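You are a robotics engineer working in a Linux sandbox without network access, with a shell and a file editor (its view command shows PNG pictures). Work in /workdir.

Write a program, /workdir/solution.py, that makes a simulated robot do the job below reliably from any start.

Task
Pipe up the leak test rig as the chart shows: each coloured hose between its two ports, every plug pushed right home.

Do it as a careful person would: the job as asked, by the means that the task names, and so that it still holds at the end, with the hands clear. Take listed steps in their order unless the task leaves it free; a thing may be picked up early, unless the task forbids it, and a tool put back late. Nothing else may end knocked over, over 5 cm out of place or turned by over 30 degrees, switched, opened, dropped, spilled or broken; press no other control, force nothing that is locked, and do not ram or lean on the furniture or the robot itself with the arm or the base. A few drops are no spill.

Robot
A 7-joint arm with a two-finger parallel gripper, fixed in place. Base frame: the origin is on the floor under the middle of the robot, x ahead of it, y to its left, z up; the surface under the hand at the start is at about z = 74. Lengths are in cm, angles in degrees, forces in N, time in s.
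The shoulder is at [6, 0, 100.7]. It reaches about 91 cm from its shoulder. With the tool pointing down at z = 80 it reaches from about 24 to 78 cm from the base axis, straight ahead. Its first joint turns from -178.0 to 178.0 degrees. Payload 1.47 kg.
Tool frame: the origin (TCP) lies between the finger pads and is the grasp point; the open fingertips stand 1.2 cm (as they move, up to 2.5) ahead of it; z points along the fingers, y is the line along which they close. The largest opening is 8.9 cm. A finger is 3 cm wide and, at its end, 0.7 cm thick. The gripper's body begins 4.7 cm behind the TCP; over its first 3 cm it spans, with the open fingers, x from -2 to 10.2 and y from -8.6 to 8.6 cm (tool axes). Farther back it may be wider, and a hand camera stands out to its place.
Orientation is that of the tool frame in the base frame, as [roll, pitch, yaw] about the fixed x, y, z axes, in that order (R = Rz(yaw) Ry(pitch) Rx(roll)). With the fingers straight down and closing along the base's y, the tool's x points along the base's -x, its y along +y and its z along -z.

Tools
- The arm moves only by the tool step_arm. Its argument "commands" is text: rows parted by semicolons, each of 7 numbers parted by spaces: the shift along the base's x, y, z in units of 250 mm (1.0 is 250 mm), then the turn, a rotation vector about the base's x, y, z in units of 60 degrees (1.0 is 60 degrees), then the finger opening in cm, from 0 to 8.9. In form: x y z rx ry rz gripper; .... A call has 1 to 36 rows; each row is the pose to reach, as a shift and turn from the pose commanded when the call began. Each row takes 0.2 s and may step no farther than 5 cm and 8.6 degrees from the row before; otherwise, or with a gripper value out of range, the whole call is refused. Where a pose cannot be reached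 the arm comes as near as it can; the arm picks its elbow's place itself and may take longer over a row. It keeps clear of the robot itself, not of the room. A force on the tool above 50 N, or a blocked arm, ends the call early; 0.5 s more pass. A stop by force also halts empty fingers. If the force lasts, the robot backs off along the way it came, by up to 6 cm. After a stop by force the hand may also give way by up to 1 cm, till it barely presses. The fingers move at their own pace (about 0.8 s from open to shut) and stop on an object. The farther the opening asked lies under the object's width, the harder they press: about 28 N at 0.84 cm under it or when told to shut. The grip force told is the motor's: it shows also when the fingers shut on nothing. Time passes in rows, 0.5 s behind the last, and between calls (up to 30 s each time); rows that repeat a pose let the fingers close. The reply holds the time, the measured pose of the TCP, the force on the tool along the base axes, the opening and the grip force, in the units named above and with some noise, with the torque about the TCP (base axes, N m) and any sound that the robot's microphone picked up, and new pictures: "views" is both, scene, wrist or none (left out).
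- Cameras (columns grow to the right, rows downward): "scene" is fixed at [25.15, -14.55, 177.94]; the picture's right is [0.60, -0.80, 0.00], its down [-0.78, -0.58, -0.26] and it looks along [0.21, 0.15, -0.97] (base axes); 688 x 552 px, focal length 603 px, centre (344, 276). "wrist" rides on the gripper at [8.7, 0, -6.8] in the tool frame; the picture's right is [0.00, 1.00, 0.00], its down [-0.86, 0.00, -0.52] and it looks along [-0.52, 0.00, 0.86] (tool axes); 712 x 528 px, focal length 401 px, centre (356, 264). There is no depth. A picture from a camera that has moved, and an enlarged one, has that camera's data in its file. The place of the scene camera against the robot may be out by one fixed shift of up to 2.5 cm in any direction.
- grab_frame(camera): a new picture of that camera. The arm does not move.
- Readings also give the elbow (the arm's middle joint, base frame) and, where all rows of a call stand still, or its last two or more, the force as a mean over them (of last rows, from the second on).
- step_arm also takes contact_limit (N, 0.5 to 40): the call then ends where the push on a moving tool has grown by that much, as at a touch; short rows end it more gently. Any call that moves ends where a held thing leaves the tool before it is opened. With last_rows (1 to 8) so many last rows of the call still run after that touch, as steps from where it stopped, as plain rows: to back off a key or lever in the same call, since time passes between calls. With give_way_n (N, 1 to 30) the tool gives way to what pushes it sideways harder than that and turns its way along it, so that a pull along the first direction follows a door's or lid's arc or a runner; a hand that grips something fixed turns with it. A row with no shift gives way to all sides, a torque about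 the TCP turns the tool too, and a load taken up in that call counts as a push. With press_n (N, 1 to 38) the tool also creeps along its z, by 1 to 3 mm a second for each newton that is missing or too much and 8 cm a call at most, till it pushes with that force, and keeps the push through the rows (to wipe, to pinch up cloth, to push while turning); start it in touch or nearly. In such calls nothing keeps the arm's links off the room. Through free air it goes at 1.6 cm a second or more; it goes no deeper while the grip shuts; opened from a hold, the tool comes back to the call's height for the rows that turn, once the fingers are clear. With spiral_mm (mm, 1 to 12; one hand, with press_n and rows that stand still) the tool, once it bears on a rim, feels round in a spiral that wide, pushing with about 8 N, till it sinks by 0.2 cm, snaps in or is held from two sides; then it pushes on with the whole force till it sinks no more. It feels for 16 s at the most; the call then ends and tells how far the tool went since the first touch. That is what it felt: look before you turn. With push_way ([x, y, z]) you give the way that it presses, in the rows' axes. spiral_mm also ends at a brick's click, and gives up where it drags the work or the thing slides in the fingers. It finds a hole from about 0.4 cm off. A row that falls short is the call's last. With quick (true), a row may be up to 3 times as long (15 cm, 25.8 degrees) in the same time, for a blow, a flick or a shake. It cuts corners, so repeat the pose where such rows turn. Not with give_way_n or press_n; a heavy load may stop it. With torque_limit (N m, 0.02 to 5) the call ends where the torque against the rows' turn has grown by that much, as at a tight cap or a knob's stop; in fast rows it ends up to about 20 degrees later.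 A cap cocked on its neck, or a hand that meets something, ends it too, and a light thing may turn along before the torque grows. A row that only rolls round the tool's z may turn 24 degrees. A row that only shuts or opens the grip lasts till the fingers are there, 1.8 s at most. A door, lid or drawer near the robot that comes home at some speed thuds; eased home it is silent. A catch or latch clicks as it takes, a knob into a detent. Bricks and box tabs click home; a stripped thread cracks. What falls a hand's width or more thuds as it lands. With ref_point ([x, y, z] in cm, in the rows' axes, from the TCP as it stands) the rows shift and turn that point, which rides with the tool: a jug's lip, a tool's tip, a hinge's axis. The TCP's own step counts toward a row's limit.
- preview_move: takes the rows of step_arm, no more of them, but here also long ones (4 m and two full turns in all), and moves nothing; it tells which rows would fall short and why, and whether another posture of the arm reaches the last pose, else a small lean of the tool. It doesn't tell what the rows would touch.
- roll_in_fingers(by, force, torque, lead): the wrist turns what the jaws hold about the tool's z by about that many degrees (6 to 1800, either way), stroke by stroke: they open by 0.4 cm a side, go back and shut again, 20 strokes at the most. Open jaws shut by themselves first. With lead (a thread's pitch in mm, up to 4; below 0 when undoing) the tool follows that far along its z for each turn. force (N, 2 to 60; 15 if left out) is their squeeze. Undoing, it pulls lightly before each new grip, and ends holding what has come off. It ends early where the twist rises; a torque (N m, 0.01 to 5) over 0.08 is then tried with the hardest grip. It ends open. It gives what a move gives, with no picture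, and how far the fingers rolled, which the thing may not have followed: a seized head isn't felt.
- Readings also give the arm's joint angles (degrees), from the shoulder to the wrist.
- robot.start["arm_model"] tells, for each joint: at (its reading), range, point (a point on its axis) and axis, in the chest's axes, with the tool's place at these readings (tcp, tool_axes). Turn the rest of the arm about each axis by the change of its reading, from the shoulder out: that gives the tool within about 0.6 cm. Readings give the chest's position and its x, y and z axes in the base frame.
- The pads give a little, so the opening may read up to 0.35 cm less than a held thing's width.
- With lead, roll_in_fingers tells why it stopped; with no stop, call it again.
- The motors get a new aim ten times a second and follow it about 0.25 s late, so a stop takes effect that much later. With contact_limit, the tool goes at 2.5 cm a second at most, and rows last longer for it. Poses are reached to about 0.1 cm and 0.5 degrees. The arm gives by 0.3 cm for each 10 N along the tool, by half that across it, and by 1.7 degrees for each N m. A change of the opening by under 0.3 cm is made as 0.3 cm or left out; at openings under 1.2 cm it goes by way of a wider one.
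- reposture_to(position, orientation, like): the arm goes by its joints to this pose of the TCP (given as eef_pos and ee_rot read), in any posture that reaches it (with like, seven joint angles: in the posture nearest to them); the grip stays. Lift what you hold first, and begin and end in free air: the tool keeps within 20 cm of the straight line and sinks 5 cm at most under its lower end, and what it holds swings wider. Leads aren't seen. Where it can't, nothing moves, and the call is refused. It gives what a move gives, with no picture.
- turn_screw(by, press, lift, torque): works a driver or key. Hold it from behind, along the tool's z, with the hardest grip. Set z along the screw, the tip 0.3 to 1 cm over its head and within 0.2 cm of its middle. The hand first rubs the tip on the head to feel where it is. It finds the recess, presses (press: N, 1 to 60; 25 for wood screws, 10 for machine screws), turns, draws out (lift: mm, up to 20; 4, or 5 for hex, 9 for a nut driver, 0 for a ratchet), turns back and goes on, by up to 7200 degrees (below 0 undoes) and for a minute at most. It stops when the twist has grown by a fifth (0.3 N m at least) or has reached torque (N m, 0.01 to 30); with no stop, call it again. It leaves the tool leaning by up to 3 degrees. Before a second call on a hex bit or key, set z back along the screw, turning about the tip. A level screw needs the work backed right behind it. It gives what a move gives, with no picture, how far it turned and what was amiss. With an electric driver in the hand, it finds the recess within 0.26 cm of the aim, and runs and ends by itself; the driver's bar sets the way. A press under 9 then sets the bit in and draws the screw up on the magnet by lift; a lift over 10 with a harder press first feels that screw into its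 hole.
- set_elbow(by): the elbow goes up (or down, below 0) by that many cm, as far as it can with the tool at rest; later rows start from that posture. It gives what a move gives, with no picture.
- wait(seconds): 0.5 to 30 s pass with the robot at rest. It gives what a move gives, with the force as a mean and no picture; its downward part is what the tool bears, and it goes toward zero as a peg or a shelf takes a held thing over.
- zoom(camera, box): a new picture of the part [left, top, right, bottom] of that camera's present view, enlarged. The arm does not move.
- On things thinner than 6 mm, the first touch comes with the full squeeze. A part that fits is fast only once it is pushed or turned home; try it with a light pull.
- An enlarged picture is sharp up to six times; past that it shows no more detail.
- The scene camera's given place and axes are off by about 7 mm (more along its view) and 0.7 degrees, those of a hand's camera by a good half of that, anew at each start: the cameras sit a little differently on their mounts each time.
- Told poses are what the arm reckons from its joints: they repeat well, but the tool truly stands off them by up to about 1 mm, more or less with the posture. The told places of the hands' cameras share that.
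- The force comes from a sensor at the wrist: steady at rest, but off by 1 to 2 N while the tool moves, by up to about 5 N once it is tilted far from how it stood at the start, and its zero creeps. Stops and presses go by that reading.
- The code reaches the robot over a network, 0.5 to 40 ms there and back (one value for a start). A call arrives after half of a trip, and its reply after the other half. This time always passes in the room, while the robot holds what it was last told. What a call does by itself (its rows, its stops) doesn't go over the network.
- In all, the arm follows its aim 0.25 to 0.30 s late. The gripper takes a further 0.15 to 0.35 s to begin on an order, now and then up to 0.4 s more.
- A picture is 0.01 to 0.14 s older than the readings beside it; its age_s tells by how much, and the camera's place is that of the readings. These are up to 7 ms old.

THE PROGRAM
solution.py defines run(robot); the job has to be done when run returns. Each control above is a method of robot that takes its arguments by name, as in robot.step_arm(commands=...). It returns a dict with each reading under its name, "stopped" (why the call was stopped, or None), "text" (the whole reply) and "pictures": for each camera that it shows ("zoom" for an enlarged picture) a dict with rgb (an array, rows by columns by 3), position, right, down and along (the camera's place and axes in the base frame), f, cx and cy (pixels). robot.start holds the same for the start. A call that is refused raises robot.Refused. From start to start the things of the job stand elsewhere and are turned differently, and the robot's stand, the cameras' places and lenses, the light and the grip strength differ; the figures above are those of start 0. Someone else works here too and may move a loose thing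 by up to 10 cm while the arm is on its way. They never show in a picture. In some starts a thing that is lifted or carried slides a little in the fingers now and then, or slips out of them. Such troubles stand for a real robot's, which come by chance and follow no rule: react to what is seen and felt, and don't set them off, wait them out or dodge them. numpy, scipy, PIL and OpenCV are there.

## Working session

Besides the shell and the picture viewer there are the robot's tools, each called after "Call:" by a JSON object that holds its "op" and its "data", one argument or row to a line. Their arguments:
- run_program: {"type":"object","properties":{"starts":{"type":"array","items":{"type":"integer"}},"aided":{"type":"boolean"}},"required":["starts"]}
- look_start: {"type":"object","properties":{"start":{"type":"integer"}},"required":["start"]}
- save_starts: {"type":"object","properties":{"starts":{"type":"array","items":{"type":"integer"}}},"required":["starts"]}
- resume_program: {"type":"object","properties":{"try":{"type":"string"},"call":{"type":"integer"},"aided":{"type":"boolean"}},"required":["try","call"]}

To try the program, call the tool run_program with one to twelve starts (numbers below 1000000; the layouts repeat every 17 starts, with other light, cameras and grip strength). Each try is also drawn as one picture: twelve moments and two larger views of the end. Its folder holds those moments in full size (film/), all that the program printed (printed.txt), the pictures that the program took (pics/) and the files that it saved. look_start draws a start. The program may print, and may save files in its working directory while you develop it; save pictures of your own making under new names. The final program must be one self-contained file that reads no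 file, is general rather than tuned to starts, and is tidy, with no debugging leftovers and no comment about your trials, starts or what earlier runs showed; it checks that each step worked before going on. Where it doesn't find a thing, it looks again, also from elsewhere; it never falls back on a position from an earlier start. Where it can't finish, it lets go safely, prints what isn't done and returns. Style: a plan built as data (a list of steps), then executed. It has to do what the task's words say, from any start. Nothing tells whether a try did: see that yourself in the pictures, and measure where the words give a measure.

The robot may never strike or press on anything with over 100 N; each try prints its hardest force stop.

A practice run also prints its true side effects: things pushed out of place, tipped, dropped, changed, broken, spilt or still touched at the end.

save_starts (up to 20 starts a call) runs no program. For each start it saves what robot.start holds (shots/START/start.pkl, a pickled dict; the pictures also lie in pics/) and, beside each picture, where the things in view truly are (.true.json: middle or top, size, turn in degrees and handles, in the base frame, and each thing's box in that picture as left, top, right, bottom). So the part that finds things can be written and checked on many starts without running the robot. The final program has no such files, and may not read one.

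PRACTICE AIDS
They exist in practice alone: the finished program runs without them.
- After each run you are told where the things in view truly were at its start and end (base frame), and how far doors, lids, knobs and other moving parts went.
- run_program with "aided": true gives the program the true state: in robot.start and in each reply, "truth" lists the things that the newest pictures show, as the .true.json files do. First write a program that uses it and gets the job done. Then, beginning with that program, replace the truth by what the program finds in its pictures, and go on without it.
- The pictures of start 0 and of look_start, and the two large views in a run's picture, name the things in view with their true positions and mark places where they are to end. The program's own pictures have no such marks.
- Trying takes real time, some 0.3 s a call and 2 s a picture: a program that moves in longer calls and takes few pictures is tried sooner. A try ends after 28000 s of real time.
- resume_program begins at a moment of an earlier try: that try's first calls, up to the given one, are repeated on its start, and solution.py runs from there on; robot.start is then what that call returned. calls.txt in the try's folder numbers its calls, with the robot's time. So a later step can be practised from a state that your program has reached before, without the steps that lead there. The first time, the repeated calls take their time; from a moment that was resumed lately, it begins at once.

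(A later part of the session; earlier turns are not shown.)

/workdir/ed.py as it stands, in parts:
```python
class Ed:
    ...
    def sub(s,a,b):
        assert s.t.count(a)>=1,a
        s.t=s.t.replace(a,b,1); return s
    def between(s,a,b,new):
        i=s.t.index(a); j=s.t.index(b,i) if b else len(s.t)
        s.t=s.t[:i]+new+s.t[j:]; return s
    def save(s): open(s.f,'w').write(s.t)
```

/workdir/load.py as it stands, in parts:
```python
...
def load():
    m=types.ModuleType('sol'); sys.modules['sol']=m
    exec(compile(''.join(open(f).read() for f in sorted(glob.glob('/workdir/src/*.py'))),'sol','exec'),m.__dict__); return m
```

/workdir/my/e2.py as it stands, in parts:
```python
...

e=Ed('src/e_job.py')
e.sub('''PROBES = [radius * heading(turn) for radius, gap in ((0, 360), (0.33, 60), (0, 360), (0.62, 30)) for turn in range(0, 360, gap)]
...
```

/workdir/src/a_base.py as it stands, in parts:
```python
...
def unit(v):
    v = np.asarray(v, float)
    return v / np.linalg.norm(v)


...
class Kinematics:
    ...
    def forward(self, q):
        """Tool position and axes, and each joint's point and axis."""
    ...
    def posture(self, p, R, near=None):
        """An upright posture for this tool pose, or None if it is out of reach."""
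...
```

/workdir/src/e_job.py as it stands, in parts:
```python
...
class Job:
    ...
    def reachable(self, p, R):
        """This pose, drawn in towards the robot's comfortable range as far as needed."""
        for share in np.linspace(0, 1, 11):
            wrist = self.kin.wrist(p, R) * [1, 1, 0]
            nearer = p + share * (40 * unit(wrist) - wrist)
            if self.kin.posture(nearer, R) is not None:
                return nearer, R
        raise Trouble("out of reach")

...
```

```bash
cd /workdir && cat src/b_rig.py src/c_plug.py
```

```text
def brass_rings(picture):
    """Pixel centres of brass patches with a bore in the middle."""
    r, g, b = cv2.split(picture.image)
    brass = (r - b > np.clip(0.24 * r, 18, 40)) & (g - b > 0.11 * r) & (r > 0.93 * g) & (r - g < 0.4 * r)
    outlines, nesting = cv2.findContours(brass.astype(np.uint8), cv2.RETR_CCOMP, cv2.CHAIN_APPROX_NONE)
    centres = []
    for outline, (_, _, child, parent) in zip(outlines, [] if nesting is None else nesting[0]):
        area = cv2.contourArea(outline)
        if parent >= 0 or child < 0 or area < 30 or area < 0.88 * cv2.contourArea(cv2.convexHull(outline)):
            continue
        m = cv2.moments(outline)
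        centre = np.array([m["m10"], m["m01"]]) / m["m00"]
        level = picture.on_level(outline[:, 0].astype(float), NOMINAL_TABLE + 4.5)
        if 1.1 < cv2.contourArea(level[:, :2].astype(np.float32)) < 3.6 and picture.shows(level, 2).all():
            centres.append(centre)
    return np.array(centres).reshape(-1, 2)


class Rig:
    """The rig's frame: origin on the table under port B, `right` the azimuth of its u axis."""

    def __init__(self, origin, right):
        self.origin, self.right = np.array(origin, float), float(right)
        self.table = self.origin[2]
        self.axes = np.column_stack([heading(right), heading(right + 90), UP])

    def world(self, local):
        return self.origin + np.asarray(local, float) @ self.axes.T

    def local(self, world):
        return (world - self.origin) @ self.axes

    def port(self, name):
        return self.world(PORTS[name])


def match_rig(picture):
    """The rig whose port pattern best explains the brass rings in the picture, or None."""
    seen = picture.on_level(brass_rings(picture), NOMINAL_TABLE + 4.5)[:, :2] @ [1, 1j]
    model = np.array([u + 1j * v for u, v, _ in PORTS.values()])
    best, best_score = None, 0.0
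    for a, b in itertools.combinations(seen, 2):
        for i, j in itertools.permutations(range(len(model)), 2):
            span = model[j] - model[i]
            if abs(span) < 8 or abs(abs(b - a) / abs(span) - 1) > 0.06:
                continue
            spin = (b - a) / span
            gaps = np.abs((a + (model - model[i]) * spin)[:, None] - seen).min(axis=1)
            hits = gaps < 0.6
            score = hits.sum() - gaps[hits].mean()
            if hits.sum() >= 6 and hits[:5].any() and hits[5:].sum() >= 2 and score > best_score:
                origin = a - model[i] * spin
                best, best_score = Rig([origin.real, origin.imag, NOMINAL_TABLE], np.angle(spin, deg=True)), score
    return best


def calibrate(rig, pictures):
    """Fits the rig's place and the camera's mounting to the ports in several pictures."""
    model = np.array(list(PORTS.values()))
    sightings = []
    for picture in pictures:
        picture.set_mount(np.zeros(6))
        rings = brass_rings(picture)
        gaps = np.linalg.norm(picture.on_level(rings, rig.table + 4.5)[:, None, :2] - rig.world(model)[:, :2], axis=2)
        near = gaps.min(axis=1) < 2.0
        if near.sum() >= 3:
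            sightings.append((picture, model[gaps.argmin(axis=1)[near]], rings[near]))
    if len(sightings) < 3:
        raise Trouble("too few ports seen")

    def misfit(x):
        trial, errors = Rig(x[6:9], x[9]), []
        for picture, ports, rings in sightings:
            picture.set_mount(x[:6])
            points = trial.world(ports)
            depth = (points - picture.position) @ picture.axes[:, 2:]
            errors.append(((picture.project(points) - rings) * depth / picture.f).ravel() / 0.06)
        return np.concatenate(errors + [x[:3] / 0.4, x[3:6] / 0.008])

    fit = least_squares(misfit, np.r_[np.zeros(6), rig.origin, rig.right], loss="soft_l1", x_scale="jac")
    if np.median(np.abs(fit.fun)) > 2:
        raise Trouble("the ports do not fit the rig's pattern")
    for picture in pictures:
        picture.set_mount(fit.x[:6])
    return Rig(fit.x[6:9], fit.x[9]), fit.x[:6]


class Plug:
    def __init__(self, colour, middle, axis, score=0.0):
        self.colour, self.middle, self.axis, self.score = colour, np.array(middle, float), unit(axis), score

    def at(self, along):
        return self.middle + along * self.axis


def probes(alongs, acrosses, body, brass):
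    """Points beside a plug's axis, with the weight of its own colour and of brass there."""
    n = len(alongs) * len(acrosses)
    return [(s, t, body / n, brass / n) for s in alongs for t in acrosses]


LIKENESS = np.array(
    probes([-1.3, -0.8, -0.3, 0.2, 0.6], [-0.52, 0, 0.52], 0.56, 0) + probes([-2.0, -2.8, -3.4], [0], 0.16, 0)
    + probes([-1.1, -0.3, 0.5], [-1.05, 1.05], -0.3, 0) + probes([-2.5, -3.1], [-0.75, 0.75], -0.16, 0)
    + probes([1.5, 1.8, 2.1], [0], 0, 0.28) + probes([1.55, 2.0], [-0.62, 0.62], -0.2, -0.1)
    + probes([2.9, 3.3], [0], -0.06, -0.14))


def likeness(picture, colour, middles, axes):
    """How much the picture looks like a plug at each of these poses, up to 1."""
    across = np.cross(axes, middles - picture.position)
    across /= np.linalg.norm(across, axis=-1, keepdims=True) + 1e-9
    points = middles[..., None, :] + LIKENESS[:, :1] * axes[..., None, :] + LIKENESS[:, 1:2] * across[..., None, :]
    pixels = picture.project(points)
    return (sample(picture.share(colour), pixels) @ LIKENESS[:, 2]
            + sample(picture.share("brass"), pixels) @ LIKENESS[:, 3])


def thick_spots(picture, colour, z):
    """Pixels amid patches of this colour that are about as wide as a plug."""
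    mask = cv2.morphologyEx((picture.share(colour) > 0.5).astype(np.uint8), cv2.MORPH_CLOSE, np.ones((3, 3)))
    radius = cv2.GaussianBlur(cv2.distanceTransform(mask, cv2.DIST_L2, 5), (0, 0), 1.2)
    rows, columns = np.nonzero((radius > 2) & (radius >= cv2.dilate(radius, np.ones((5, 5))) - 0.3))
    pixels = np.column_stack([columns, rows]).astype(float)
    scale = picture.f / ((picture.on_level(pixels, z) - picture.position) @ picture.axes[:, 2])
    size = radius[rows, columns] / scale
    near_brass = cv2.distanceTransform((picture.share("brass") < 0.5).astype(np.uint8), cv2.DIST_L2, 3)
    good = (size > 0.4) & (size < 1.5) & (near_brass[rows, columns] / scale < 3.5)
    spots = []
    for i in sorted(np.flatnonzero(good), key=lambda i: abs(size[i] - 0.75)):
        if len(spots) < 40 and all(np.linalg.norm(pixels[i] - other) > 0.6 * scale[i] for other in spots):
            spots.append(pixels[i])
    return spots


def outline(picture, middle, axis):
    """Points on a plug's outline as the camera sees it, their outward normals, and which are brass."""
    sight = unit(middle - picture.position)
    across = unit(np.cross(axis, sight))
    ahead = unit(axis - (axis @ sight) * sight)
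    depth = np.cross(axis, across)
    rows = []
    for side in (-across, across):
        rows += [(s * axis + BODY_RADIUS * side, side, False) for s in np.linspace(SHOULDER + 0.2, FACE - 0.3, 6)]
        rows += [(-1.7 * axis + 0.62 * side, unit(side - 0.65 * ahead), False), (-2.2 * axis + 0.455 * side, side, False)]
        rim = [FACE * axis + 0.5 * side + k * 0.41 * depth for k in (-1, 1)]
        rows += [(max(rim, key=lambda p: unit(middle + p - picture.position) @ ahead), ahead, False)] * 2
        rows += [(s * axis + STEM_RADIUS * side, side, True) for s in (1.35, 1.6)]
    for normal in (ahead, unit(ahead + 0.7 * across), unit(ahead - 0.7 * across)):
        rows.append(((TIP - STEM_RADIUS) * axis + STEM_RADIUS * normal, normal, True))
    points, normals, brass = map(np.array, zip(*rows))
    return middle + points, normals, brass


def find_edges(picture, plug, reach):
    """Near each outline point, the pixel where the plug's colour ends; and its normal and weight."""
    points, normals, brass = outline(picture, plug.middle, plug.axis)
    offsets = np.linspace(-reach, reach, 25)
    pixels = picture.project(points[:, None] + offsets[:, None] * normals[:, None])
    profile = np.where(brass[:, None], sample(picture.contrast("brass"), pixels, 5.0),
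                       sample(picture.contrast(plug.colour), pixels, 5.0))
    drop = -ndimage.gaussian_filter1d(profile, 1.2, axis=1, order=1, mode="nearest")
    drop = np.maximum(drop * np.exp(-0.5 * (offsets / reach) ** 2), 0)
    peak = np.where(drop > 0.6 * drop.max(axis=1, keepdims=True), drop, 0) + 1e-9
    shift = peak @ offsets / peak.sum(axis=1)
    edges = picture.project(points + shift[:, None] * normals)
    way = pixels[:, -1] - pixels[:, 0]
    way /= np.linalg.norm(way, axis=1, keepdims=True) + 1e-9
    fall = profile[:, :8].max(axis=1) - profile[:, -8:].min(axis=1)
    return edges, way, ramp(fall, 0.4, 2.0) * picture.shows(points, 4)


def fit_plug(guess, pictures, stiffness, frame=np.eye(3), reaches=(0.4, 0.25, 0.16)):
    """Fits a plug's outline to the pictures; `stiffness` holds its middle and axis to the guess along `frame`."""
    def moved(x):
        return Plug(guess.colour, guess.middle + frame @ x[:3], guess.axis + frame @ x[3:])

    def misfit(x, found):
        trial, errors = moved(x), [x * stiffness, [10 * guess.axis @ frame @ x[3:]]]
        for picture, (edges, way, weight) in zip(pictures, found):
            points = outline(picture, trial.middle, trial.axis)[0]
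            scale = picture.f / np.linalg.norm(trial.middle - picture.position)
            gap = np.sum((picture.project(points) - edges) * way, axis=1) / (0.5 + 0.012 * scale)
            errors.append(weight * np.sign(gap) * np.sqrt(2 * np.log1p(gap ** 2 / 2)))
        return np.concatenate(errors)

    x = np.zeros(6)
    for reach in reaches:
        found = [find_edges(picture, moved(x), reach) for picture in pictures]
        x = least_squares(misfit, x, args=(found,), max_nfev=8, x_scale=0.1).x
    plug = moved(x)
    plug.score = float(np.mean([likeness(p, plug.colour, plug.middle, plug.axis) for p in pictures]))
    return plug


def fit_held(picture, held, p, R):
    """How a plug sits between the pads of a hand at (p, R): it may have slid along them and yawed."""
    ahead, pinch = unit(held.axis * [1, 0, 1]), held.at(PINCH) * [1, 0, 1]
    guess = Plug(held.colour, p + R @ pinch, R @ ahead)
    best, best_support = None, -1.0
    for yaw in np.radians(np.arange(-18, 18.1, 1.0)):
        axis = guess.axis * np.cos(yaw) + R[:, 1] * np.sin(yaw)
        points, normals, brass = outline(picture, guess.middle - PINCH * axis, axis)
        slides = np.arange(-0.9, 1.2, 0.06)
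        points = points + slides[:, None, None] * axis
        inner, outer = picture.project(points - 0.06 * normals), picture.project(points + 0.06 * normals)
        step = np.linalg.norm([sample(layer, inner) - sample(layer, outer) for layer in np.sqrt(cv2.split(picture.image))], axis=0)
        drop = np.where(brass, *(sample(picture.contrast(c), inner) - sample(picture.contrast(c), outer)
                                 for c in ("brass", held.colour)))
        weights = np.where(brass, 2.0, 1.0) * (1 + np.abs(normals @ axis))
        support = (np.minimum(step, 2.5) + np.clip(drop, -1, 2)) @ weights / weights.sum() - 0.25 * slides ** 2 - 1.5 * yaw ** 2
        if support.max() > best_support:
            best_support, slide = support.max(), slides[support.argmax()]
            best = Plug(held.colour, pinch + (slide - PINCH) * axis @ R, axis @ R, best_support)
    return best


def standing_lift(pictures, colour, mouth):
    """How far above its seat a plug of this colour stands in a port, or None where there is none."""
    lifts, supports = np.arange(-0.4, 1.7, 0.1), []
    for picture in pictures:
        if picture.shows(mouth + np.outer((0, 5), UP), 8).all():
            points, normals, brass = outline(picture, mouth + FACE * UP, -UP)
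            points, normals = points[~brass] + lifts[:, None, None] * UP, normals[~brass]
            inner, outer = (sample(picture.share(colour), picture.project(points + k * normals)) for k in (-0.18, 0.18))
            supports.append((inner - outer) @ (0.3 + np.abs(normals[:, 2])) / (0.3 + np.abs(normals[:, 2])).sum())
    if not supports:
        return 0.0
    support = np.mean(supports, axis=0)
    return None if support.max() < 0.2 else float(lifts[support.argmax()])


AXES = np.array([np.cos(np.radians(dip)) * heading(side) - np.sin(np.radians(dip)) * UP
                 for dip, gap in ((0, 12), (22, 15), (-22, 20), (45, 20), (68, 36), (88, 360))
                 for side in range(0, 360, gap)])


def find_plugs(pictures, colour, room, least=0.62):
    """Loose plugs of this colour, likeliest first; one picture finds only those that lie flat on the table."""
    table, stereo = room.rig.table, len(pictures) > 1
    heights = np.array([0.75, 1.3, 2.0, 2.8, 3.6, 4.4, 5.2, 6.1, 7.0, 8.0, 9.2, 0.0, -1.0, -2.2, -3.5, -5.0])
    heights, axes = (heights, AXES) if stereo else (heights[:1], AXES[AXES[:, 2] == 0])
    guesses = []
    for picture in pictures:
        for pixel in thick_spots(picture, colour, table + 1.5):
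            spots = np.array([picture.on_level(pixel, table + h) for h in heights])
            votes = sum(sample(other.share(colour), other.project(spots)) > 0.5 for other in pictures)
            spots = spots[(votes >= 1 + stereo) & room.may_hold_plug(spots)]
            if not len(spots):
                continue
            middles = spots[:, None, None] + np.array([-0.1, 0.35, 0.8])[:, None, None] * axes
            scores = np.mean([likeness(other, colour, middles, np.broadcast_to(axes, middles.shape))
                              for other in pictures], axis=0)
            scores -= 0.04 * np.abs(axes[:, 2]) + 0.01 * np.abs(spots[:, None, None, 2] - table - 0.75)
            best = np.unravel_index(scores.argmax(), scores.shape)
            guesses.append(Plug(colour, middles[best], axes[best[2]], scores[best]))
    stiffness = np.array([1, 1, 1, 2, 2, 2] if stereo else [1, 1, 50, 2, 2, 100], float)
    fits = []
    for guess in sorted(guesses, key=lambda g: -g.score):
        if guess.score > least - 0.15 and len(fits) < 6 and all(np.linalg.norm(guess.at(-0.3) - p.at(-0.3)) > 1.3 for p in fits):
            fits.append(fit_plug(guess, pictures, stiffness))

    def merit(plug):
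        gap = min(end[2] - room.floor_under(end) for end in (plug.at(TIP), plug.at(SHOULDER)))
        return plug.score - 0.06 * np.clip(gap - 1.2, 0, 4)

    def overlap(a, b):
        return any(np.linalg.norm(np.cross(b.at(-0.3) - p.position, unit(a.at(-0.3) - p.position))) < 1.0 for p in pictures)

    plugs = []
    for plug in sorted(fits, key=merit, reverse=True):
        if plug.score > least and room.may_hold_plug(plug.middle) and not any(overlap(plug, other) for other in plugs):
            plugs.append(plug)
    return [plug for plug in plugs[:2] if plug.score > plugs[0].score - 0.2]
```

```bash
cd /workdir && cat src/d_room.py; cat t14.py; cat spy.py; cat tr.sh; cat load.py; cat ed.py
```

```text
# The rig's parts (u from, u to, v from, v to, top), the red button among them.
RIG_BLOCKS = np.array([
    (-18.5, 18.5, -15.5, 4.5, 0.5), (-12.4, 12.4, -2.8, 4.0, 4.7), (-16.8, -13.0, -10.6, -3.6, 4.3),
    (-16.7, -13.3, -7.1, -3.7, 6.2), (-10.3, -0.3, -11.3, -8.3, 4.3), (-0.3, 8.5, -10.8, -8.8, 3.8),
    (8.5, 17.0, -11.7, -7.8, 4.3)])
ARCHES = (-22.0, 22.0, -15.0, 5.0, 21.0)
TABLE_FRONT = -31.3
PEDESTAL_RADIUS = 22.0

# Balls (x, y, z, radius) that cover the hand and the wrist.
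HAND = np.array([(x * sx, y * sy, z, r) for x, y, z, r in [
    (0.8, 3.2, -2.5, 1.0), (0.5, 5.3, -4.8, 1.2), (0.5, 5.3, -7.0, 1.2), (1.3, 3.8, -5.5, 1.1), (1.3, 0, -5.5, 1.1),
    (1.9, 3.4, -10.0, 1.3), (2.3, 2.3, -14.5, 1.5)] for sx in (-1, 1) for sy in (-1, 1)]
    + [(-4.9, y, z, 0.6) for y in (-1.2, 1.2) for z in (-8.5, -11.3)]
    + [(9.3, 0, -8.0, 2.0), (6.0, 0, -9.5, 1.5), (0, 0, -17.6, 4.3), (0, 0, -21.0, 5.0), (0, 0, -25.5, 6.5)])
PAD_CORNER, PAD_ROUNDING = np.array([1.2, 0.0, 2.1]), 0.35
STEM_SHIFT = 2.9


def finger_balls(opening):
    return np.array([(x * sx, (opening / 2 + r) * sy, z, r) for x, z, r in [
        (PAD_CORNER[0], PAD_CORNER[2], PAD_ROUNDING), (1.1, 1.4, 0.42), (1.0, 0.6, 0.55), (1.0, -1.0, 0.6)]
        for sx in (-1, 0, 1) for sy in (-1, 1)])


class Room:
    """What the hand must keep clear of: table, rig, the chart behind it and the plugs already in."""

    def __init__(self, rig):
        self.rig = rig
        self.filled = set()

    def gaps(self, points, arches=False, chart=True):
        u, v, w = np.moveaxis(self.rig.local(points), -1, 0)
        posts = [(a - 0.75, a + 0.75, b - 0.75, b + 0.75, c + 3.5) for a, b, c in map(PORTS.get, self.filled)]
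        blocks = np.array([*RIG_BLOCKS, *posts, *([ARCHES] if arches and posts else [])]).T
        out = np.array([np.maximum(blocks[0] - u[..., None], u[..., None] - blocks[1]),
                        np.maximum(blocks[2] - v[..., None], v[..., None] - blocks[3]), w[..., None] - blocks[4]])
        to_blocks = np.linalg.norm(np.maximum(out, 0), axis=0) + np.minimum(out.max(axis=0), 0)
        to_chart = np.max([np.abs(u) - 36, (3.5 + 0.42 * w - v) * 0.92, w - 27.5], axis=0)
        to_table = np.maximum(w, np.minimum(TABLE_FRONT - v, np.linalg.norm(points[..., :2], axis=-1) - PEDESTAL_RADIUS))
        return np.min([to_table, to_blocks.min(axis=-1), to_chart if chart else to_table], axis=0)

    def clearance(self, p, R, balls=HAND, arches=False):
        return (self.gaps(p + balls[:, :3] @ R.T, arches) - balls[:, 3]).min()

    def is_free(self, p, R, margin=2.0):
        return self.clearance(p, R, np.vstack([HAND, finger_balls(4.0)]), arches=True) > margin

    def may_hold_plug(self, points):
        """Whether a loose plug could be at these points."""
        local = self.rig.local(points)
        u, v, w = np.moveaxis(local, -1, 0)
        possible = (np.abs(u) < 62) & (-40 < v) & (v < 18) & ((self.gaps(points, chart=False) > 0.2) | (v < TABLE_FRONT))
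        for port in self.filled:
            possible &= np.linalg.norm((local - PORTS[port] - 1.5 * UP) * [1, 1, 0.5], axis=-1) > 1.3
        return possible

    def is_amid_rig(self, point, margin=0.0):
        """Whether this point is over the rig, behind its front ports."""
        u, v, _ = self.rig.local(point)
        return abs(u) < 18 + margin and v > -10 - margin

    def is_at_plug(self, point):
        return any(np.linalg.norm(point - self.rig.port(port) - FACE * UP) < 2 for port in self.filled)

    def crowding(self, port, turn):
        """How near the camera of a hand that leans this way at `port` comes to the hoses that are in."""
        tracks = [np.linspace(PORTS[ports[0]], PORTS[ports[-1]], 9)[:, :2] for ports in
                  ([name for name in pair if name in self.filled] for _, *pair in CHART) if ports]
        stalk = PORTS[port][:2] + np.outer((3, 5.5, 8, 10.5, 13), heading(turn)[:2])
        gaps = cKDTree(np.vstack(tracks + [(99, 99)])).query(stalk)[0]
        return np.maximum(1 - gaps / 4, 0).sum()

    def floor_under(self, point, reach=1.0):
        """The height of the highest surface at or beside this point."""
        u, v, _ = self.rig.local(point)
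        tops = [top for u0, u1, v0, v1, top in RIG_BLOCKS if u0 - reach < u < u1 + reach and v0 - reach < v < v1 + reach]
        return self.rig.table + max(tops, default=0.0)


class Grasp:
    """A hold on a plug with the fingers at `angle` to its axis, rolled about it and turned off it by `skew`."""

    def __init__(self, plug, angle, roll=0, skew=0, opening=3.0, shift=0.0):
        self.plug, self.angle, self.roll, self.skew, self.opening, self.shift = plug, angle, roll, skew, opening, shift
        level = np.cross(plug.axis, UP)
        top = unit(np.cross(level, plug.axis)) if np.linalg.norm(level) > 0.02 else heading(0)
        self.top = top = top * np.cos(np.radians(roll)) + np.cross(plug.axis, top) * np.sin(np.radians(roll))
        axis = plug.axis * np.cos(np.radians(skew)) + np.cross(top, plug.axis) * np.sin(np.radians(skew))
        sine, cosine = np.sin(np.radians(angle)), np.cos(np.radians(angle))
        x, y, z = axis * sine + top * cosine, np.cross(axis, top), axis * cosine - top * sine
        self.R = np.column_stack([x, y, z])
        if angle < 50:
            along, corner = FACE - 0.65 - 2 * PAD_CORNER[0] * sine, PAD_CORNER * [-1, 1, 1]
        else:
            along, corner = -0.3, PAD_CORNER * [0, 1, 1] + [0, 0, PAD_CORNER[0] * abs(cosine) / sine]
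        self.p = plug.at(-0.8) + (along + shift + 0.8) * axis - 0.25 * top - self.R @ corner
        self.way = unit(0.5 * top + UP - (UP @ y) * y)

    def renewed(self, plug):
        return Grasp(plug, self.angle, self.roll, self.skew, self.opening, self.shift)

    def swept(self):
        """Points beside the plug that the fingers pass as they shut."""
        sides = np.linspace(min(1.1, self.opening / 2), self.opening / 2 + 0.8, 5)
        along, across = np.meshgrid(np.linspace(-1.2, 1.2, 7) + self.shift, np.r_[sides, -sides])
        return self.plug.at(-0.8) + np.outer(along, np.cross(self.top, self.R[:, 1])) + np.outer(across, self.R[:, 1])

    def overlap(self, others):
        """How deep the fingers would run into these plugs."""
        balls = finger_balls(self.opening)
        centres = self.p + balls[:, :3] @ self.R.T + np.array([0, 0.8, 2])[:, None, None] * self.way
        depths = [0.0]
        for other in others:
            along = np.clip((centres - other.middle) @ other.axis, SHOULDER + 0.3, FACE - 0.3)
            depths.append((BODY_RADIUS + 0.15 + balls[:, 3] - np.linalg.norm(centres - other.at(along[..., None]), axis=-1)).max())
        return max(depths)

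    def brushing(self, hose):
        """How much the hand would push the plug's own hose aside on its way in."""
        balls = np.vstack([HAND, [(0, y, z, 1.2) for y in (-2, 2) for z in (-1, 1)]])
        centres = self.p + balls[:, :3] @ self.R.T + np.array([0, 2.5, 6, 10])[:, None, None] * self.way
        bend = np.clip(0.4 + balls[:, 3] - hose.query(centres, distance_upper_bound=7)[0], 0, 2)
        nearness = np.exp(-np.linalg.norm(centres - self.plug.middle, axis=-1) / 14)
        return np.log1p((bend * nearness).sum(axis=1).max())

    def is_clear(self, room, dig=0.15):
        return all(room.clearance(self.p + d * self.way, self.R) > 0.6
                   and room.clearance(self.p + d * self.way, self.R, finger_balls(self.opening)) > -dig for d in (0, 2, 6))

    def is_in_reach(self, kin):
        q = kin.posture(self.p, self.R)
        return q is not None and abs(q[6]) < 170 and kin.posture(self.p + 10 * self.way, self.R) is not None


def clutter(grasp, pictures):
    """How much of the fingers' way is taken by hoses and other plugs."""
    points = grasp.swept()
    seen = [sample(p.hoses(), p.project(points)) for p in pictures if p.shows(points).all()]
    return float(np.min(seen, axis=0).mean()) if seen else 0.0


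def raised_hose(plug, pictures, room):
    """Points where both pictures show this plug's hose off the ground, as a search tree."""
    steps = np.arange(-20, 20, 0.7)
    grid = np.stack(np.meshgrid(steps, steps, np.arange(1.6, 24, 0.7)), axis=-1).reshape(-1, 3)
    grid += plug.at(-6) * [1, 1, 0] + room.rig.table * UP
    for picture in pictures:
        scale = picture.f / np.linalg.norm(plug.middle - picture.position)
        grid = grid[sample(picture.strands(plug.colour, scale), picture.project(grid)) > 0.5]
    grid = grid[np.linalg.norm(grid - plug.middle, axis=1) > 3.2]
    return cKDTree(np.vstack([grid[room.gaps(grid, chart=False) > 1.0], [plug.middle - 99 * UP]]))


def best_grasp(plugs, others, pictures, room, kin, angles, avoid):
    """The least awkward grasp that is clear and within reach, or None; `plugs` gives each plug's handicap."""
    options, shallow = [], angles[0] < 50
    bites = [(3.0, 0.0), (2.3, 0.0)] + ([] if shallow else [(3.0, 1.0), (2.3, 1.0), (1.6, STEM_SHIFT)])
    for plug, handicap in plugs.items():
        steep, hose = abs(plug.axis[2]), raised_hose(plug, pictures, room)
        near = [other for other in others if 0.5 < np.linalg.norm(other.middle - plug.middle) < 9]
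        rolls = range(-180, 180, 15) if steep > 0.6 else (0, -10, 10, -20, 20, -32, 32, -45, 45)
        for roll, skew, (opening, shift) in itertools.product(rolls, (0, -6, 6, -12, 12) if shallow else (0, -12, 12, -22, 22), bites):
            if abs(skew) > 12 and opening < 3:
                continue
            base = (12 * clutter(Grasp(plug, angles[0], roll, skew, opening, shift), pictures) + (skew / (6 if shallow else 13)) ** 2
                    + abs(roll) / 30 * (1 - steep) + (3.0 - opening) + shift + 4 * (1 - plug.score) + handicap)
            for rank, angle in enumerate((90,) if shift == STEM_SHIFT else angles):
                grasp = Grasp(plug, angle, roll, skew, opening, shift)
                overlap = grasp.overlap(near)
                if overlap > (0.35 if shallow else 1.05):
                    continue
                grasp.cost = base + 0.6 * rank + 14 * overlap + 3 * grasp.brushing(hose)
                grasp.cost += sum(3.0 for old in avoid if np.linalg.norm(old.p - grasp.p) < 2 and turn_between(old.R, grasp.R) < 20)
                options.append(grasp)
    options.sort(key=lambda g: g.cost)
    for dig in (0.15,) if shallow else (0.15, 0.6):
        for grasp in itertools.islice((g for g in options if g.is_clear(room, dig)), 150):
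            if grasp.is_in_reach(kin):
                return grasp
    return None


def handedness(plug, plugs):
    """Of a hose that lies as a U: 1 if this plug has the other on its right, -1 if on its left, else 0."""
    sides = [np.cross(plug.axis + other.axis, UP) @ (other.middle - plug.middle)
             for other in plugs if other is not plug and plug.axis @ other.axis > -0.5]
    return int(np.sign(sum(sides)))


def cover(pictures, upper, lower, points):
    """The area, in square cm, over which one hose is seen to lie across another; `points` are 0.2 cm apart."""
    area = 0.0
    for picture in pictures if len(points) else ():
        scale = picture.f / (picture.position[2] - points[0, 2])
        above, below = (picture.strands(colour, scale) * picture.share(colour) for colour in (upper, lower))
        spots = points[sample(above, picture.project(points)) > 0.5]
        bridged = np.zeros(len(spots), bool)
        for turn, gap in itertools.product(range(0, 180, 12), (0.7, 1.2)):
            line = spots[:, None] + np.outer((-gap - 0.8, -gap - 0.4, -gap, gap, gap + 0.4, gap + 0.8), heading(turn))
            bridged |= (sample(below, picture.project(line)) > 0.4).all(axis=1)
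        area += 0.04 * bridged.sum()
    return area


def working_order(pictures, plugs, rig):
    """The chart's rows in an order that takes upper hoses first and leaves one side of each back port free."""
    u, v = (grid.ravel() for grid in np.meshgrid(np.arange(-56, 50, 0.2), np.arange(-32, 4, 0.2)))
    points = rig.world(np.column_stack([u, v, np.full(len(u), 0.8)])[(np.abs(u) > 13) | (v < -12)])
    near = [cKDTree([p.at(-7) for p in plugs[colour]] + [999 * UP]).query(points)[0] < 13 for colour in COLOURS]
    areas = np.array([[cover(pictures, a, b, points[near[i] & near[j]]) if i != j else 0.0
                       for j, b in enumerate(COLOURS)] for i, a in enumerate(COLOURS)])
    lies_over = ramp(areas - areas.T, 0.15, 0.5)
    orders = [order for order in itertools.permutations(range(len(CHART)))
              if all(np.ptp(order[:k + 1]) == k for k in range(len(order)))]
    best = min(orders, key=lambda order: sum(lies_over[j, i] + 0.06 * (i > j) for i, j in itertools.combinations(order, 2)))
    return [CHART[i] for i in best]
"""offline smoke test with a kinematic stand-in robot"""
import sys,pickle,numpy as np,time,sheet
from load import load; S=load()
from scipy.spatial.transform import Rotation as Ro
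run=sys.argv[1]; st=pickle.load(open(f"shots/{int(run.split('start')[1])%17}/start.pkl",'rb'))
class Fake:
    class Refused(Exception): pass
    def __init__(s): s.start=st; s.r=dict(st); s.r['stopped']=None; s.kin=S.Kinematics(st); s.n=0
    def put(s,p,R,q=None):
        q=q if q is not None else s.kin.solve(p,R,s.r['joint angles'])
        if q is None: print('   unreachable',np.round(rig.local(p),1)); q=s.kin.posture(p,R); q=s.r['joint angles'] if q is None else q
        s.r.update({'eef_pos':p,'ee_rot':Ro.from_matrix(R).as_euler('xyz',degrees=True),'joint angles':q})
    def step_arm(s,commands,**k):
        p,R=np.array(s.r['eef_pos']),Ro.from_euler('xyz',s.r['ee_rot'],degrees=True).as_matrix()
        for row in commands.split(';'):
            x=np.array(row.split(),float); s.put(p+25*x[:3],Ro.from_rotvec(60*x[3:6],degrees=True).as_matrix()@R); s.r['opening']=max(x[6],1.48)
        return dict(s.r)
    def reposture_to(s,position,orientation,like):
        s.put(np.array(position),Ro.from_euler('xyz',orientation,degrees=True).as_matrix(),np.array(like)); return dict(s.r)
o,r,m=pickle.load(open(run+'/rig.pkl','rb')); rig=S.Rig(o,r)
job=S.Job(Fake()); job.rig,job.room=rig,S.Room(rig)
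L=sheet.read(run); pairs=[i for i in range(len(L)-1) if 'locate' in L[i]['tag'] and 'locate' in L[i+1]['tag'] and 'locate' not in L[i-1]['tag']]
pics=[S.Picture(L[i],m) for i in(pairs[0],pairs[0]+1)]
for c in S.COLOURS:
    plugs=S.find_plugs(pics,c,job.room)
    if not plugs: continue
    port=[f for k,f,b in S.CHART if k==c][0]; back=[b for k,f,b in S.CHART if k==c][0]
    t=time.time(); g=job.choose_grasp(plugs,pics,port,None); print(c,g.angle,g.roll,g.skew,g.opening,round(g.cost,1),round(time.time()-t,1))
    job.senses[c]=job.sense_of(g.plug,plugs); job.hover(g,9); job.grip(g)
    if g.angle>50: job.put_down(None); g=S.Grasp(job.hints[c][0],30); job.hover(g,9); job.grip(g)
    lean=job.lean_for(port,job.held_angle(),job.senses[c]); job.lay_free_end(c,port,lean); job.bring(port,None,lean); print(' lean',lean)
    job.room.filled={port}; job.let_go(S.UP); lean=job.take_back(c,port,port); print(' back',lean); job.lay_free_end(c,port,lean); job.bring(port,None,lean)
    job.room.filled={port}; job.put_down(port); print(' put',rig.local(job.hints[c][0].middle).round(1),S.wrap(S.azimuth(job.hints[c][0].axis)-r).round())
    g=S.Grasp(job.hints[c][0],30); job.hover(g,9); job.grip(g); lean=job.lean_for(back,32,1,-1); job.bring(back,port,lean); print(' lean',lean); job.let_go(S.UP); job.room.filled=set()
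"""dev harness: logs every call and the job's steps, with the truth where there is one"""
import time,pickle,numpy as np,traceback,cv2
class Watchdog(BaseException): pass
SKIP=('stopped','text','clock','eef_pos','ee_rot','wrist_force','moment','opening','grip_force','joint angles','elbow','chest position','chest axes','pictures','truth',"joints allow a turn about the tool's z of",'mean force')
class Spy:
    def __init__(s,robot,calls,secs):
        s._r=robot; s._n=calls; s._t0=time.time(); s._t=s._t0+secs; s.start=robot.start; s.Refused=robot.Refused
        s.f=open('trace.txt','w'); s.k=0; s.truth={}; s.log=[]; s.tag=''; s.last=robot.start
    def note(s,*a): print(*a,file=s.f,flush=True)
    def __getattr__(s,k):
        f=getattr(s._r,k)
        def g(**kw):
            s._n-=1
            if s._n<0 or time.time()>s._t: raise Watchdog('watchdog')
            try: r=f(**kw)
            except s.Refused as e:
                s.note('   REFUSED',k,str(e)[:200]); raise
            s.k+=1
            if r.get('pictures'):
                if r.get('truth'):
                    for n in {t['name'] for t in r['truth']}: s.truth[n]=[t for t in r['truth'] if t['name']==n]
                for key,pic in r['pictures'].items():
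                    d=dict(pic); d['rgb']=cv2.imencode('.png',d['rgb'])[1]
                    d.update(tag=f"{s.k} {s.tag}",cam=kw.get('camera'),key=key,truth=r.get('truth'),eef=s.last['eef_pos'],rot=s.last['ee_rot'],opening=s.last['opening']); s.log.append(d)
                s.note(f'   {s.k} pic#{len(s.log)-1}',k,kw.get('camera'))
            else:
                s.last=r
                opt={a:b for a,b in kw.items() if a not in('commands','position','orientation','like')}
                s.note(f'   {s.k}',k[:6],kw.get('commands','').count(';')+1,opt or '',r['clock'],r['eef_pos'],np.round(r['ee_rot']).astype(int).tolist(),'F',r['wrist_force'],'op',r['opening'],'q',np.round(r['joint angles']).astype(int).tolist(),r['stopped'] or '',{a:b for a,b in r.items() if a not in SKIP} or '')
                if 'press_n' in kw: s.note('      TEXT',r['text'].replace('\n',' | ')[-420:])
            return r
        return g
def fmt(v,n=2): return '['+' '.join(f'{x:.{n}f}' for x in v)+']'
def go(S,robot,calls=700,secs=1500,scene=True,plan=None,setup=None):
    spy=Spy(robot,calls,secs); J=S.Job; state={}
    def terr(job,plug):
        tt=spy.truth.get(plug.colour+' hose plug') or []
        if not tt: return ''
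        t=min(tt,key=lambda t:np.linalg.norm(t['centre']-plug.middle))
        return f"err{fmt(plug.middle-t['centre'])} yaw{S.wrap(S.azimuth(plug.axis)-t['yaw']+90):.0f} tilt{np.degrees(np.arccos(abs(plug.axis[2]))):.0f}/{t['tilt']}"
    def desc(job,p): return f"{p.colour} {fmt(job.rig.local(p.middle),1)} az{S.wrap(S.azimuth(p.axis)-job.rig.right):.0f} dip{-np.degrees(np.arcsin(p.axis[2])):.0f} s{p.score:.2f} {terr(job,p)}"
    def shot(job,point,k=2.2):
        if not scene: return
        c=robot.start['pictures']['scene']; d=np.asarray(point)-c['position']; z=d@c['along']
        u,v=c['cx']+c['f']*(d@c['right'])/z,c['cy']+c['f']*(d@c['down'])/z; h,w=c['rgb'].shape[:2]
        k=max(1,z/c['f']*w/(110/k)); a,b=w/2/k,h/2/k; u=np.clip(u,a,w-a); v=np.clip(v,b,h-b)
        spy.zoom(camera='scene',box=[int(u-a),int(v-b),int(u+a),int(v+b)])
    def wrap(name,before=None,after=None):
        if not hasattr(J,name): return
        f=getattr(J,name)
        def g(job,*a,**kw):
            state['job']=job; old=spy.tag; spy.tag=name
            spy.note('>',name,*[x for x in a if isinstance(x,(str,int,float,type(None)))],before(job,*a) if before else '')
            try: r=f(job,*a,**kw)
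            except S.Trouble as e:
                spy.note('!',name,e)
                if name in('pick','push_home','bring','put_down','lay_free_end','unplug','locate'): spy.tag='FAIL '+name; shot(job,job.arm.p,3)
                raise
            finally: spy.tag=old
            if after: spy.tag='/'+name; spy.note('<',name,after(job,r,*a) or ''); spy.tag=old
            return r
        setattr(J,name,g)
    def world_held(job): return S.Plug(job.held.colour,job.arm.p+job.arm.R@job.held.middle,job.arm.R@job.held.axis,job.held.score)
    def held(job): return f"held {fmt(job.held.middle)} ang{job.held_angle():.1f} y{job.held.axis[1]:.3f} s{job.held.score:.2f}"
    def after_survey(job,r):
        pickle.dump((job.rig.origin,job.rig.right,job.arm.mount),open('rig.pkl','wb'))
        return f"{fmt(job.rig.origin)} {job.rig.right:.1f} order {[c for c,_,_ in job.order]} mount{fmt(job.arm.mount[:3])}{fmt(np.degrees(job.arm.mount[3:]))}\n"+'\n'.join('    '+desc(job,p) for c in job.hints.values() for p in c)
    wrap('survey',None,after_survey); wrap('connect',None,lambda job,r,*a: shot(job,job.rig.world((0,-10,3)),1.6))
    wrap('locate',None,lambda job,r,*a:' | '.join(desc(job,p) for p in r[0]))
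    wrap('pick',lambda job,g,*a:f"angle{g.angle} roll{g.roll} skew{g.skew} op{g.opening} sh{g.shift} cost{g.cost:.1f} {fmt(job.rig.local(g.plug.middle),1)}",lambda job,r,*a:held(job))
    wrap('measure_hold',lambda job,*a:state.update(prior=world_held(job)) or held(job),lambda job,r,*a:held(job)+' '+terr(job,world_held(job))+' prior '+terr(job,state['prior']))
    wrap('bring',None,lambda job,r,*a:(shot(job,job.arm.p,2.2),f'lean {a[2]}')[1])
    for n in('push_home','put_down','recover','let_go','inspect','stand_clear','unplug','check_ports','fetch'): wrap(n)
    wrap('lay_free_end',None,lambda job,r,c,*a:(shot(job,job.arm.p,2.2),'')[1])
    wrap('enter',lambda job,*a:state.update(z=job.arm.p[2],k=spy.k) or '',lambda job,r,*a:f"sunk {state['z']-job.arm.p[2]:.2f} off{fmt(r@job.rig.axes)} n{spy.k-state['k']}")
    wrap('rock_home',lambda job,*a:state.update(k=spy.k) or '',lambda job,r,*a:f"sunk {state['z']-job.arm.p[2]:.2f} n{spy.k-state['k']-5}")
    sl=S.standing_lift
    def lift(pics,colour,mouth):
        r=sl(pics,colour,mouth); tt=spy.truth.get(colour+' hose plug') or []
        t=min(tt,key=lambda t:np.linalg.norm(t['centre']-mouth),default=None)
        spy.note('  lift',colour,r if r is None else round(r,2),t and (fmt(t['centre']-mouth-[0,0,.9]),t['tilt'])); return r
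    S.standing_lift=lift
    if plan: mp=S.make_plan; S.make_plan=lambda order: plan(mp(order))
    if setup: setup(S,spy)
    try: S.run(spy)
    except Watchdog: print('WATCHDOG')
    except Exception: print(traceback.format_exc()[-900:])
    pickle.dump(spy.log,open('log.pkl','wb'))
    job=state.get('job')
    print('filled',job and job.room and len(job.room.filled),job and job.proud,'clock',spy.last['clock'],'calls',spy.k,'real',round(time.time()-spy._t0))
#!/bin/bash
# short view of a trace
grep -v '^   [0-9]' $1/trace.txt | grep -v '^> \(locate\|lay_free\|let_go\|push_home\|recover\|measure\|bring\|survey\|enter\|rock\|fetch\|stand\|inspect\)\|^    [a-z]\|^< connect\|^< lay_free\|REFUSED\|^< pick\|^< bring lean 0\|^! \(connect\|push_home\)\|TEXT' | sed -e 's/ prior err.*//' -e 's/^< measure_hold held//' -e 's/^< locate//' -e 's/^> pick/  pick/' -e 's/ err\[[^]]*\] yaw[-0-9]* tilt[0-9]*\/[0-9]* |/ |/' -e '/ az/s/ err\[.*//' -e 's/ yaw[-0-9]* tilt[0-9]*\// T/' -e 's/angle/a/;s/ roll/ r/;s/ skew/ k/;s/ op3.0//;s/ sh0.0//;/pick a/s/ \[.*//' -e 's/^< enter sunk/  enter/;s/^< rock_home sunk/  rock/;s/^< bring//' -e 's/^> connect \([a-z]*\) \([A-Z]*\) .*/\n\2:/' | tr '\n' '~' | sed -e 's/~~/\n/g' -e 's/~ */; /g' | cut -c1-${2:-900}; echo
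import glob,sys,types
def load():
    m=types.ModuleType('sol'); sys.modules['sol']=m
    exec(compile(''.join(open(f).read() for f in sorted(glob.glob('/workdir/src/*.py'))),'sol','exec'),m.__dict__); return m
class Ed:
    def __init__(s,f): s.f='/workdir/'+f; s.t=open(s.f).read()
    def sub(s,a,b):
        assert s.t.count(a)>=1,a
        s.t=s.t.replace(a,b,1); return s
    def between(s,a,b,new):
        i=s.t.index(a); j=s.t.index(b,i) if b else len(s.t)
        s.t=s.t[:i]+new+s.t[j:]; return s
    def save(s): open(s.f,'w').write(s.t)
```

```bash
cd /workdir && python t14.py runs/019_start8 2>&1 | awk '/unreachable/{n++; if(n%4==1)print; next}{n=0;print}' | head -70
```

```text
blue 75 -10 0 3.0 1.4 0.4
   unreachable [-22.9 -21.6  30.2]
   unreachable [-23.  -22.5  31.2]
   unreachable [-22.9 -23.1  32.1]
   unreachable [-22.7 -23.5  32.9]
   unreachable [-22.4 -23.5  33.8]
   unreachable [-22.1 -23.3  34.8]
   unreachable [-21.8 -22.8  35.9]
   unreachable [-21.6 -22.3  37.2]
   unreachable [-21.7 -21.7  38.6]
   unreachable [-22.1 -21.1  40.1]
   unreachable [-22.8 -20.5  41.5]
 lean 0
 back 180
 put [-33.  -14.    0.8] -180.0
 lean 180
yellow 75 -20 0 3.0 2.8 1.1
 lean 180
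 back 180
 put [-24.  -23.    0.8] -150.0
 lean 180
green 75 -20 0 3.0 0.9 1.4
 lean 0
 back 180
 put [ -0.  -23.    0.8] -150.0
 lean 180
```

```bash
cd /workdir && sed -i "s/print('   unreachable',np.round(rig.local(p),1));/print('   unreachable',np.round(rig.local(p),1),round(np.linalg.norm(s.kin.wrist(p,R)),1),np.round(s.r['joint angles']),round(S.azimuth(R[:,2])-rig.right),round(R[2,2],2));/" t14.py && python t14.py runs/019_start8 2>&1 | awk '/unreachable/{n++; if(n%4==1)print; next}{n=0;print}' | head -20; python - <<'E'
import pickle
st=pickle.load(open('/workdir/shots/8/start.pkl','rb')); print(st['arm_model'])
E
```

```text
blue 75 -10 0 3.0 1.4 0.4
   unreachable [-22.9 -21.6  30.2] 67.9 [  64.   57.    0.   33.   31.  145. -144.] -89 -0.51
   unreachable [-23.  -22.5  31.2] 67.8 [  59.   62.   29.   25.   13.  148. -122.] -83 -0.56
   unreachable [-22.9 -23.1  32.1] 67.7 [  59.   62.   29.   25.   13.  148. -122.] -75 -0.61
   unreachable [-22.7 -23.5  32.9] 67.7 [  59.   62.   29.   25.   13.  148. -122.] -67 -0.65
   unreachable [-22.4 -23.5  33.8] 67.7 [  59.   62.   29.   25.   13.  148. -122.] -58 -0.67
   unreachable [-22.1 -23.3  34.8] 67.8 [  59.   62.   29.   25.   13.  148. -122.] -49 -0.68
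   unreachable [-21.8 -22.8  35.9] 67.9 [  59.   62.   29.   25.   13.  148. -122.] -39 -0.68
   unreachable [-21.6 -22.3  37.2] 68.1 [  59.   62.   29.   25.   13.  148. -122.] -30 -0.67
   unreachable [-21.7 -21.7  38.6] 68.3 [  59.   62.   29.   25.   13.  148. -122.] -22 -0.65
   unreachable [-22.1 -21.1  40.1] 68.5 [  59.   62.   29.   25.   13.  148. -122.] -14 -0.61
   unreachable [-22.8 -20.5  41.5] 68.8 [  59.   62.   29.   25.   13.  148. -122.] -7 -0.56
 lean 0
 back 180
 put [-33.  -14.    0.8] -180.0
 lean 180
yellow 75 -20 0 3.0 2.8 1.1
 lean 180
 back 180
 put [-24.  -23.    0.8] -150.0
{'at': [43.88, 2.46, 1.52, 93.92, -0.06, 83.58, -134.57], 'range': [[-175.0, 175.0], [-116.0, 118.0], [-175.0, 175.0], [-3.0, 181.0], [-175.0, 175.0], [-95.0, 178.0], [-175.0, 175.0]], 'point': [[6.0, 0.0, 0.0], [6.0, 0.0, 0.0], [6.91, 0.87, 29.27], [10.59, 4.61, 29.05], [35.1, 29.45, 32.94], [35.1, 29.45, 32.94], [40.44, 34.87, 23.25]], 'axis': [[0.0, 0.0, 1.0], [-0.6931, 0.7208, 0.0], [0.0309, 0.0298, 0.9991], [-0.712, 0.7022, 0.0011], [0.6978, 0.7076, -0.1112], [-0.712, 0.7021, 0.0], [0.0005, 0.0005, -1.0]], 'slides': [False, False, False, False, False, False, False], 'tcp': [40.45, 34.87, 8.27], 'tool_axes': [[-1.0, 0.0005, -0.0005], [0.0005, 1.0, 0.0005], [0.0005, 0.0005, -1.0]]}
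```

```bash
cd /workdir && python - <<'E'
import pickle,numpy as np
from load import load; S=load()
st=pickle.load(open('/workdir/shots/8/start.pkl','rb')); k=S.Kinematics(st)
for q4 in (0,10,25,33,40,50,60): print(q4, np.linalg.norm(k.forward(np.array([0,30,0,q4,0,90,0.]))[2][5]-k.shoulder).round(1))
from ed import Ed
e=Ed('src/a_base.py')
e.between("                by_joints = self.kin.forward(q0 + t * (q - q0))[:2]","                turns.append(S)",'''                tool, axes, joints, _ = self.kin.forward(q0 + t * (q - q0))
                S = Rotation.from_rotvec((1 - t) * slack[0] + t * slack[1]).as_matrix() @ axes
                place = (1 - t) * (p0 + R0 @ point) + t * (p + R @ point)
                wrist = joints[5] - self.kin.shoulder
                shifted = wrist + place - S @ point - tool
                overreach = max(np.linalg.norm(shifted) - max(np.linalg.norm(wrist) + 0.1, 60), 0)
                places.append(place - overreach * unit(shifted))
''')
e.save()
E
python t14.py runs/019_start8 2>&1 | awk '/unreachable/{n++; if(n%4==1)print; next}{n=0;print}' | head -20
```

```text
0 63.6
10 64.5
25 64.9
33 64.6
40 64.2
50 63.1
60 61.5
blue 75 -10 0 3.0 1.4 0.4
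   unreachable [-22.9 -21.6  30.1] 67.9 [  64.   57.    0.   33.   31.  145. -144.] -89 -0.51
   unreachable [-23.1 -23.   31.3] 67.6 [ 67.  58.  16.  25.  11. 150. -92.] -75 -0.61
   unreachable [-22.9 -23.2  31.7] 67.6 [ 67.  58.  16.  25.  11. 150. -92.] -67 -0.65
   unreachable [-22.6 -23.1  32.5] 67.6 [ 76.  55.   3.  25.   1. 151. -53.] -56 -0.67
   unreachable [-22.2 -22.7  33.4] 67.7 [ 76.  55.   3.  25.   1. 151. -53.] -46 -0.68
   unreachable [-21.9 -22.1  34.9] 67.8 [ 86.  53. -11.  25.  -8. 149. -15.] -35 -0.68
 lean 0
 back 180
 put [-33.  -14.    0.8] -180.0
 lean 180
yellow 75 -20 0 3.0 2.8 1.1
 lean 180
 back 180
 put [-24.  -23.    0.8] -150.0
 lean 180
green 75 -20 0 3.0 0.9 1.5
 lean 0
 back 180
 put [ -0.  -23.    0.8] -150.0
```

```bash
cd /workdir && python - <<'E'
from ed import Ed
e=Ed('src/a_base.py')
e.sub("max(np.linalg.norm(wrist) + 0.1, 60)","max(np.linalg.norm(wrist) + 0.1, 63)")
e.save()
e=Ed('src/e_job.py')
e.sub("""            if self.kin.posture(nearer, R) is not None:
                return nearer, R""","""            q = self.kin.posture(nearer, R)
            if q is not None and q[3] > (45 if p[2] > self.rig.table + 24 else 0):
                return nearer, R""")
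e.save()
E
for r in 8 13 11 2; do python t14.py runs/019_start$r 2>&1 | awk '/unreachable/{n++; if(n%4==1)print; next}{n=0;print}' | tr '\n' ';' | cut -c1-1200; echo; done
```

```text
blue 75 -10 0 3.0 1.4 0.4; lean 0; back 180; put [-33.  -14.    0.8] -180.0; lean 180;yellow 75 -20 0 3.0 2.8 1.1; lean 180; back 180; put [-24.  -23.    0.8] -150.0; lean 180;green 75 -20 0 3.0 0.9 1.4; lean 0; back 180; put [ -0.  -23.    0.8] -150.0; lean 180;

blue 75 10 0 3.0 2.7 0.8; lean 0; back 180; put [-33.  -14.    0.8] -180.0; lean 180;yellow 30 0 0 3.0 2.5 0.5; lean 0; back 180; put [-24.  -23.    0.8] -150.0; lean 180;green 75 10 0 3.0 0.7 1.3; lean 0; back 180; put [  0.  -23.    0.8] -150.0; lean 180;

blue 75 -10 0 3.0 2.3 0.4;   unreachable [-27.6 -20.9   2.6] 70.0 [  78.   84.    6.   25.   17.  128. -155.] -75 -0.5; lean 0; back 180; put [-33.  -14.    0.8] -150.0; lean 180;yellow 30 -10 0 3.0 1.9 0.4; lean 0; back 180; put [-24.  -23.    0.8] -150.0; lean 180;green 36 10 0 3.0 2.9 0.6; lean 0; back 180; put [ -0.  -23.    0.8] -150.0; lean 180;

blue 36 0 0 3.0 4.0 0.4; lean 0; back 180; put [-33.  -14.    0.8] -180.0; lean 180;green 42 -10 0 3.0 1.8 0.6; lean 0; back 180; put [ -0.  -23.    0.8] -150.0; lean 180;
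```

```bash
cd /workdir && cat solution.py
```

```text
import sys
sys.path.insert(0,'/workdir')
from load import load; S=load()
import spy
def run(robot): spy.go(S,robot,calls=1500,secs=2500)
```

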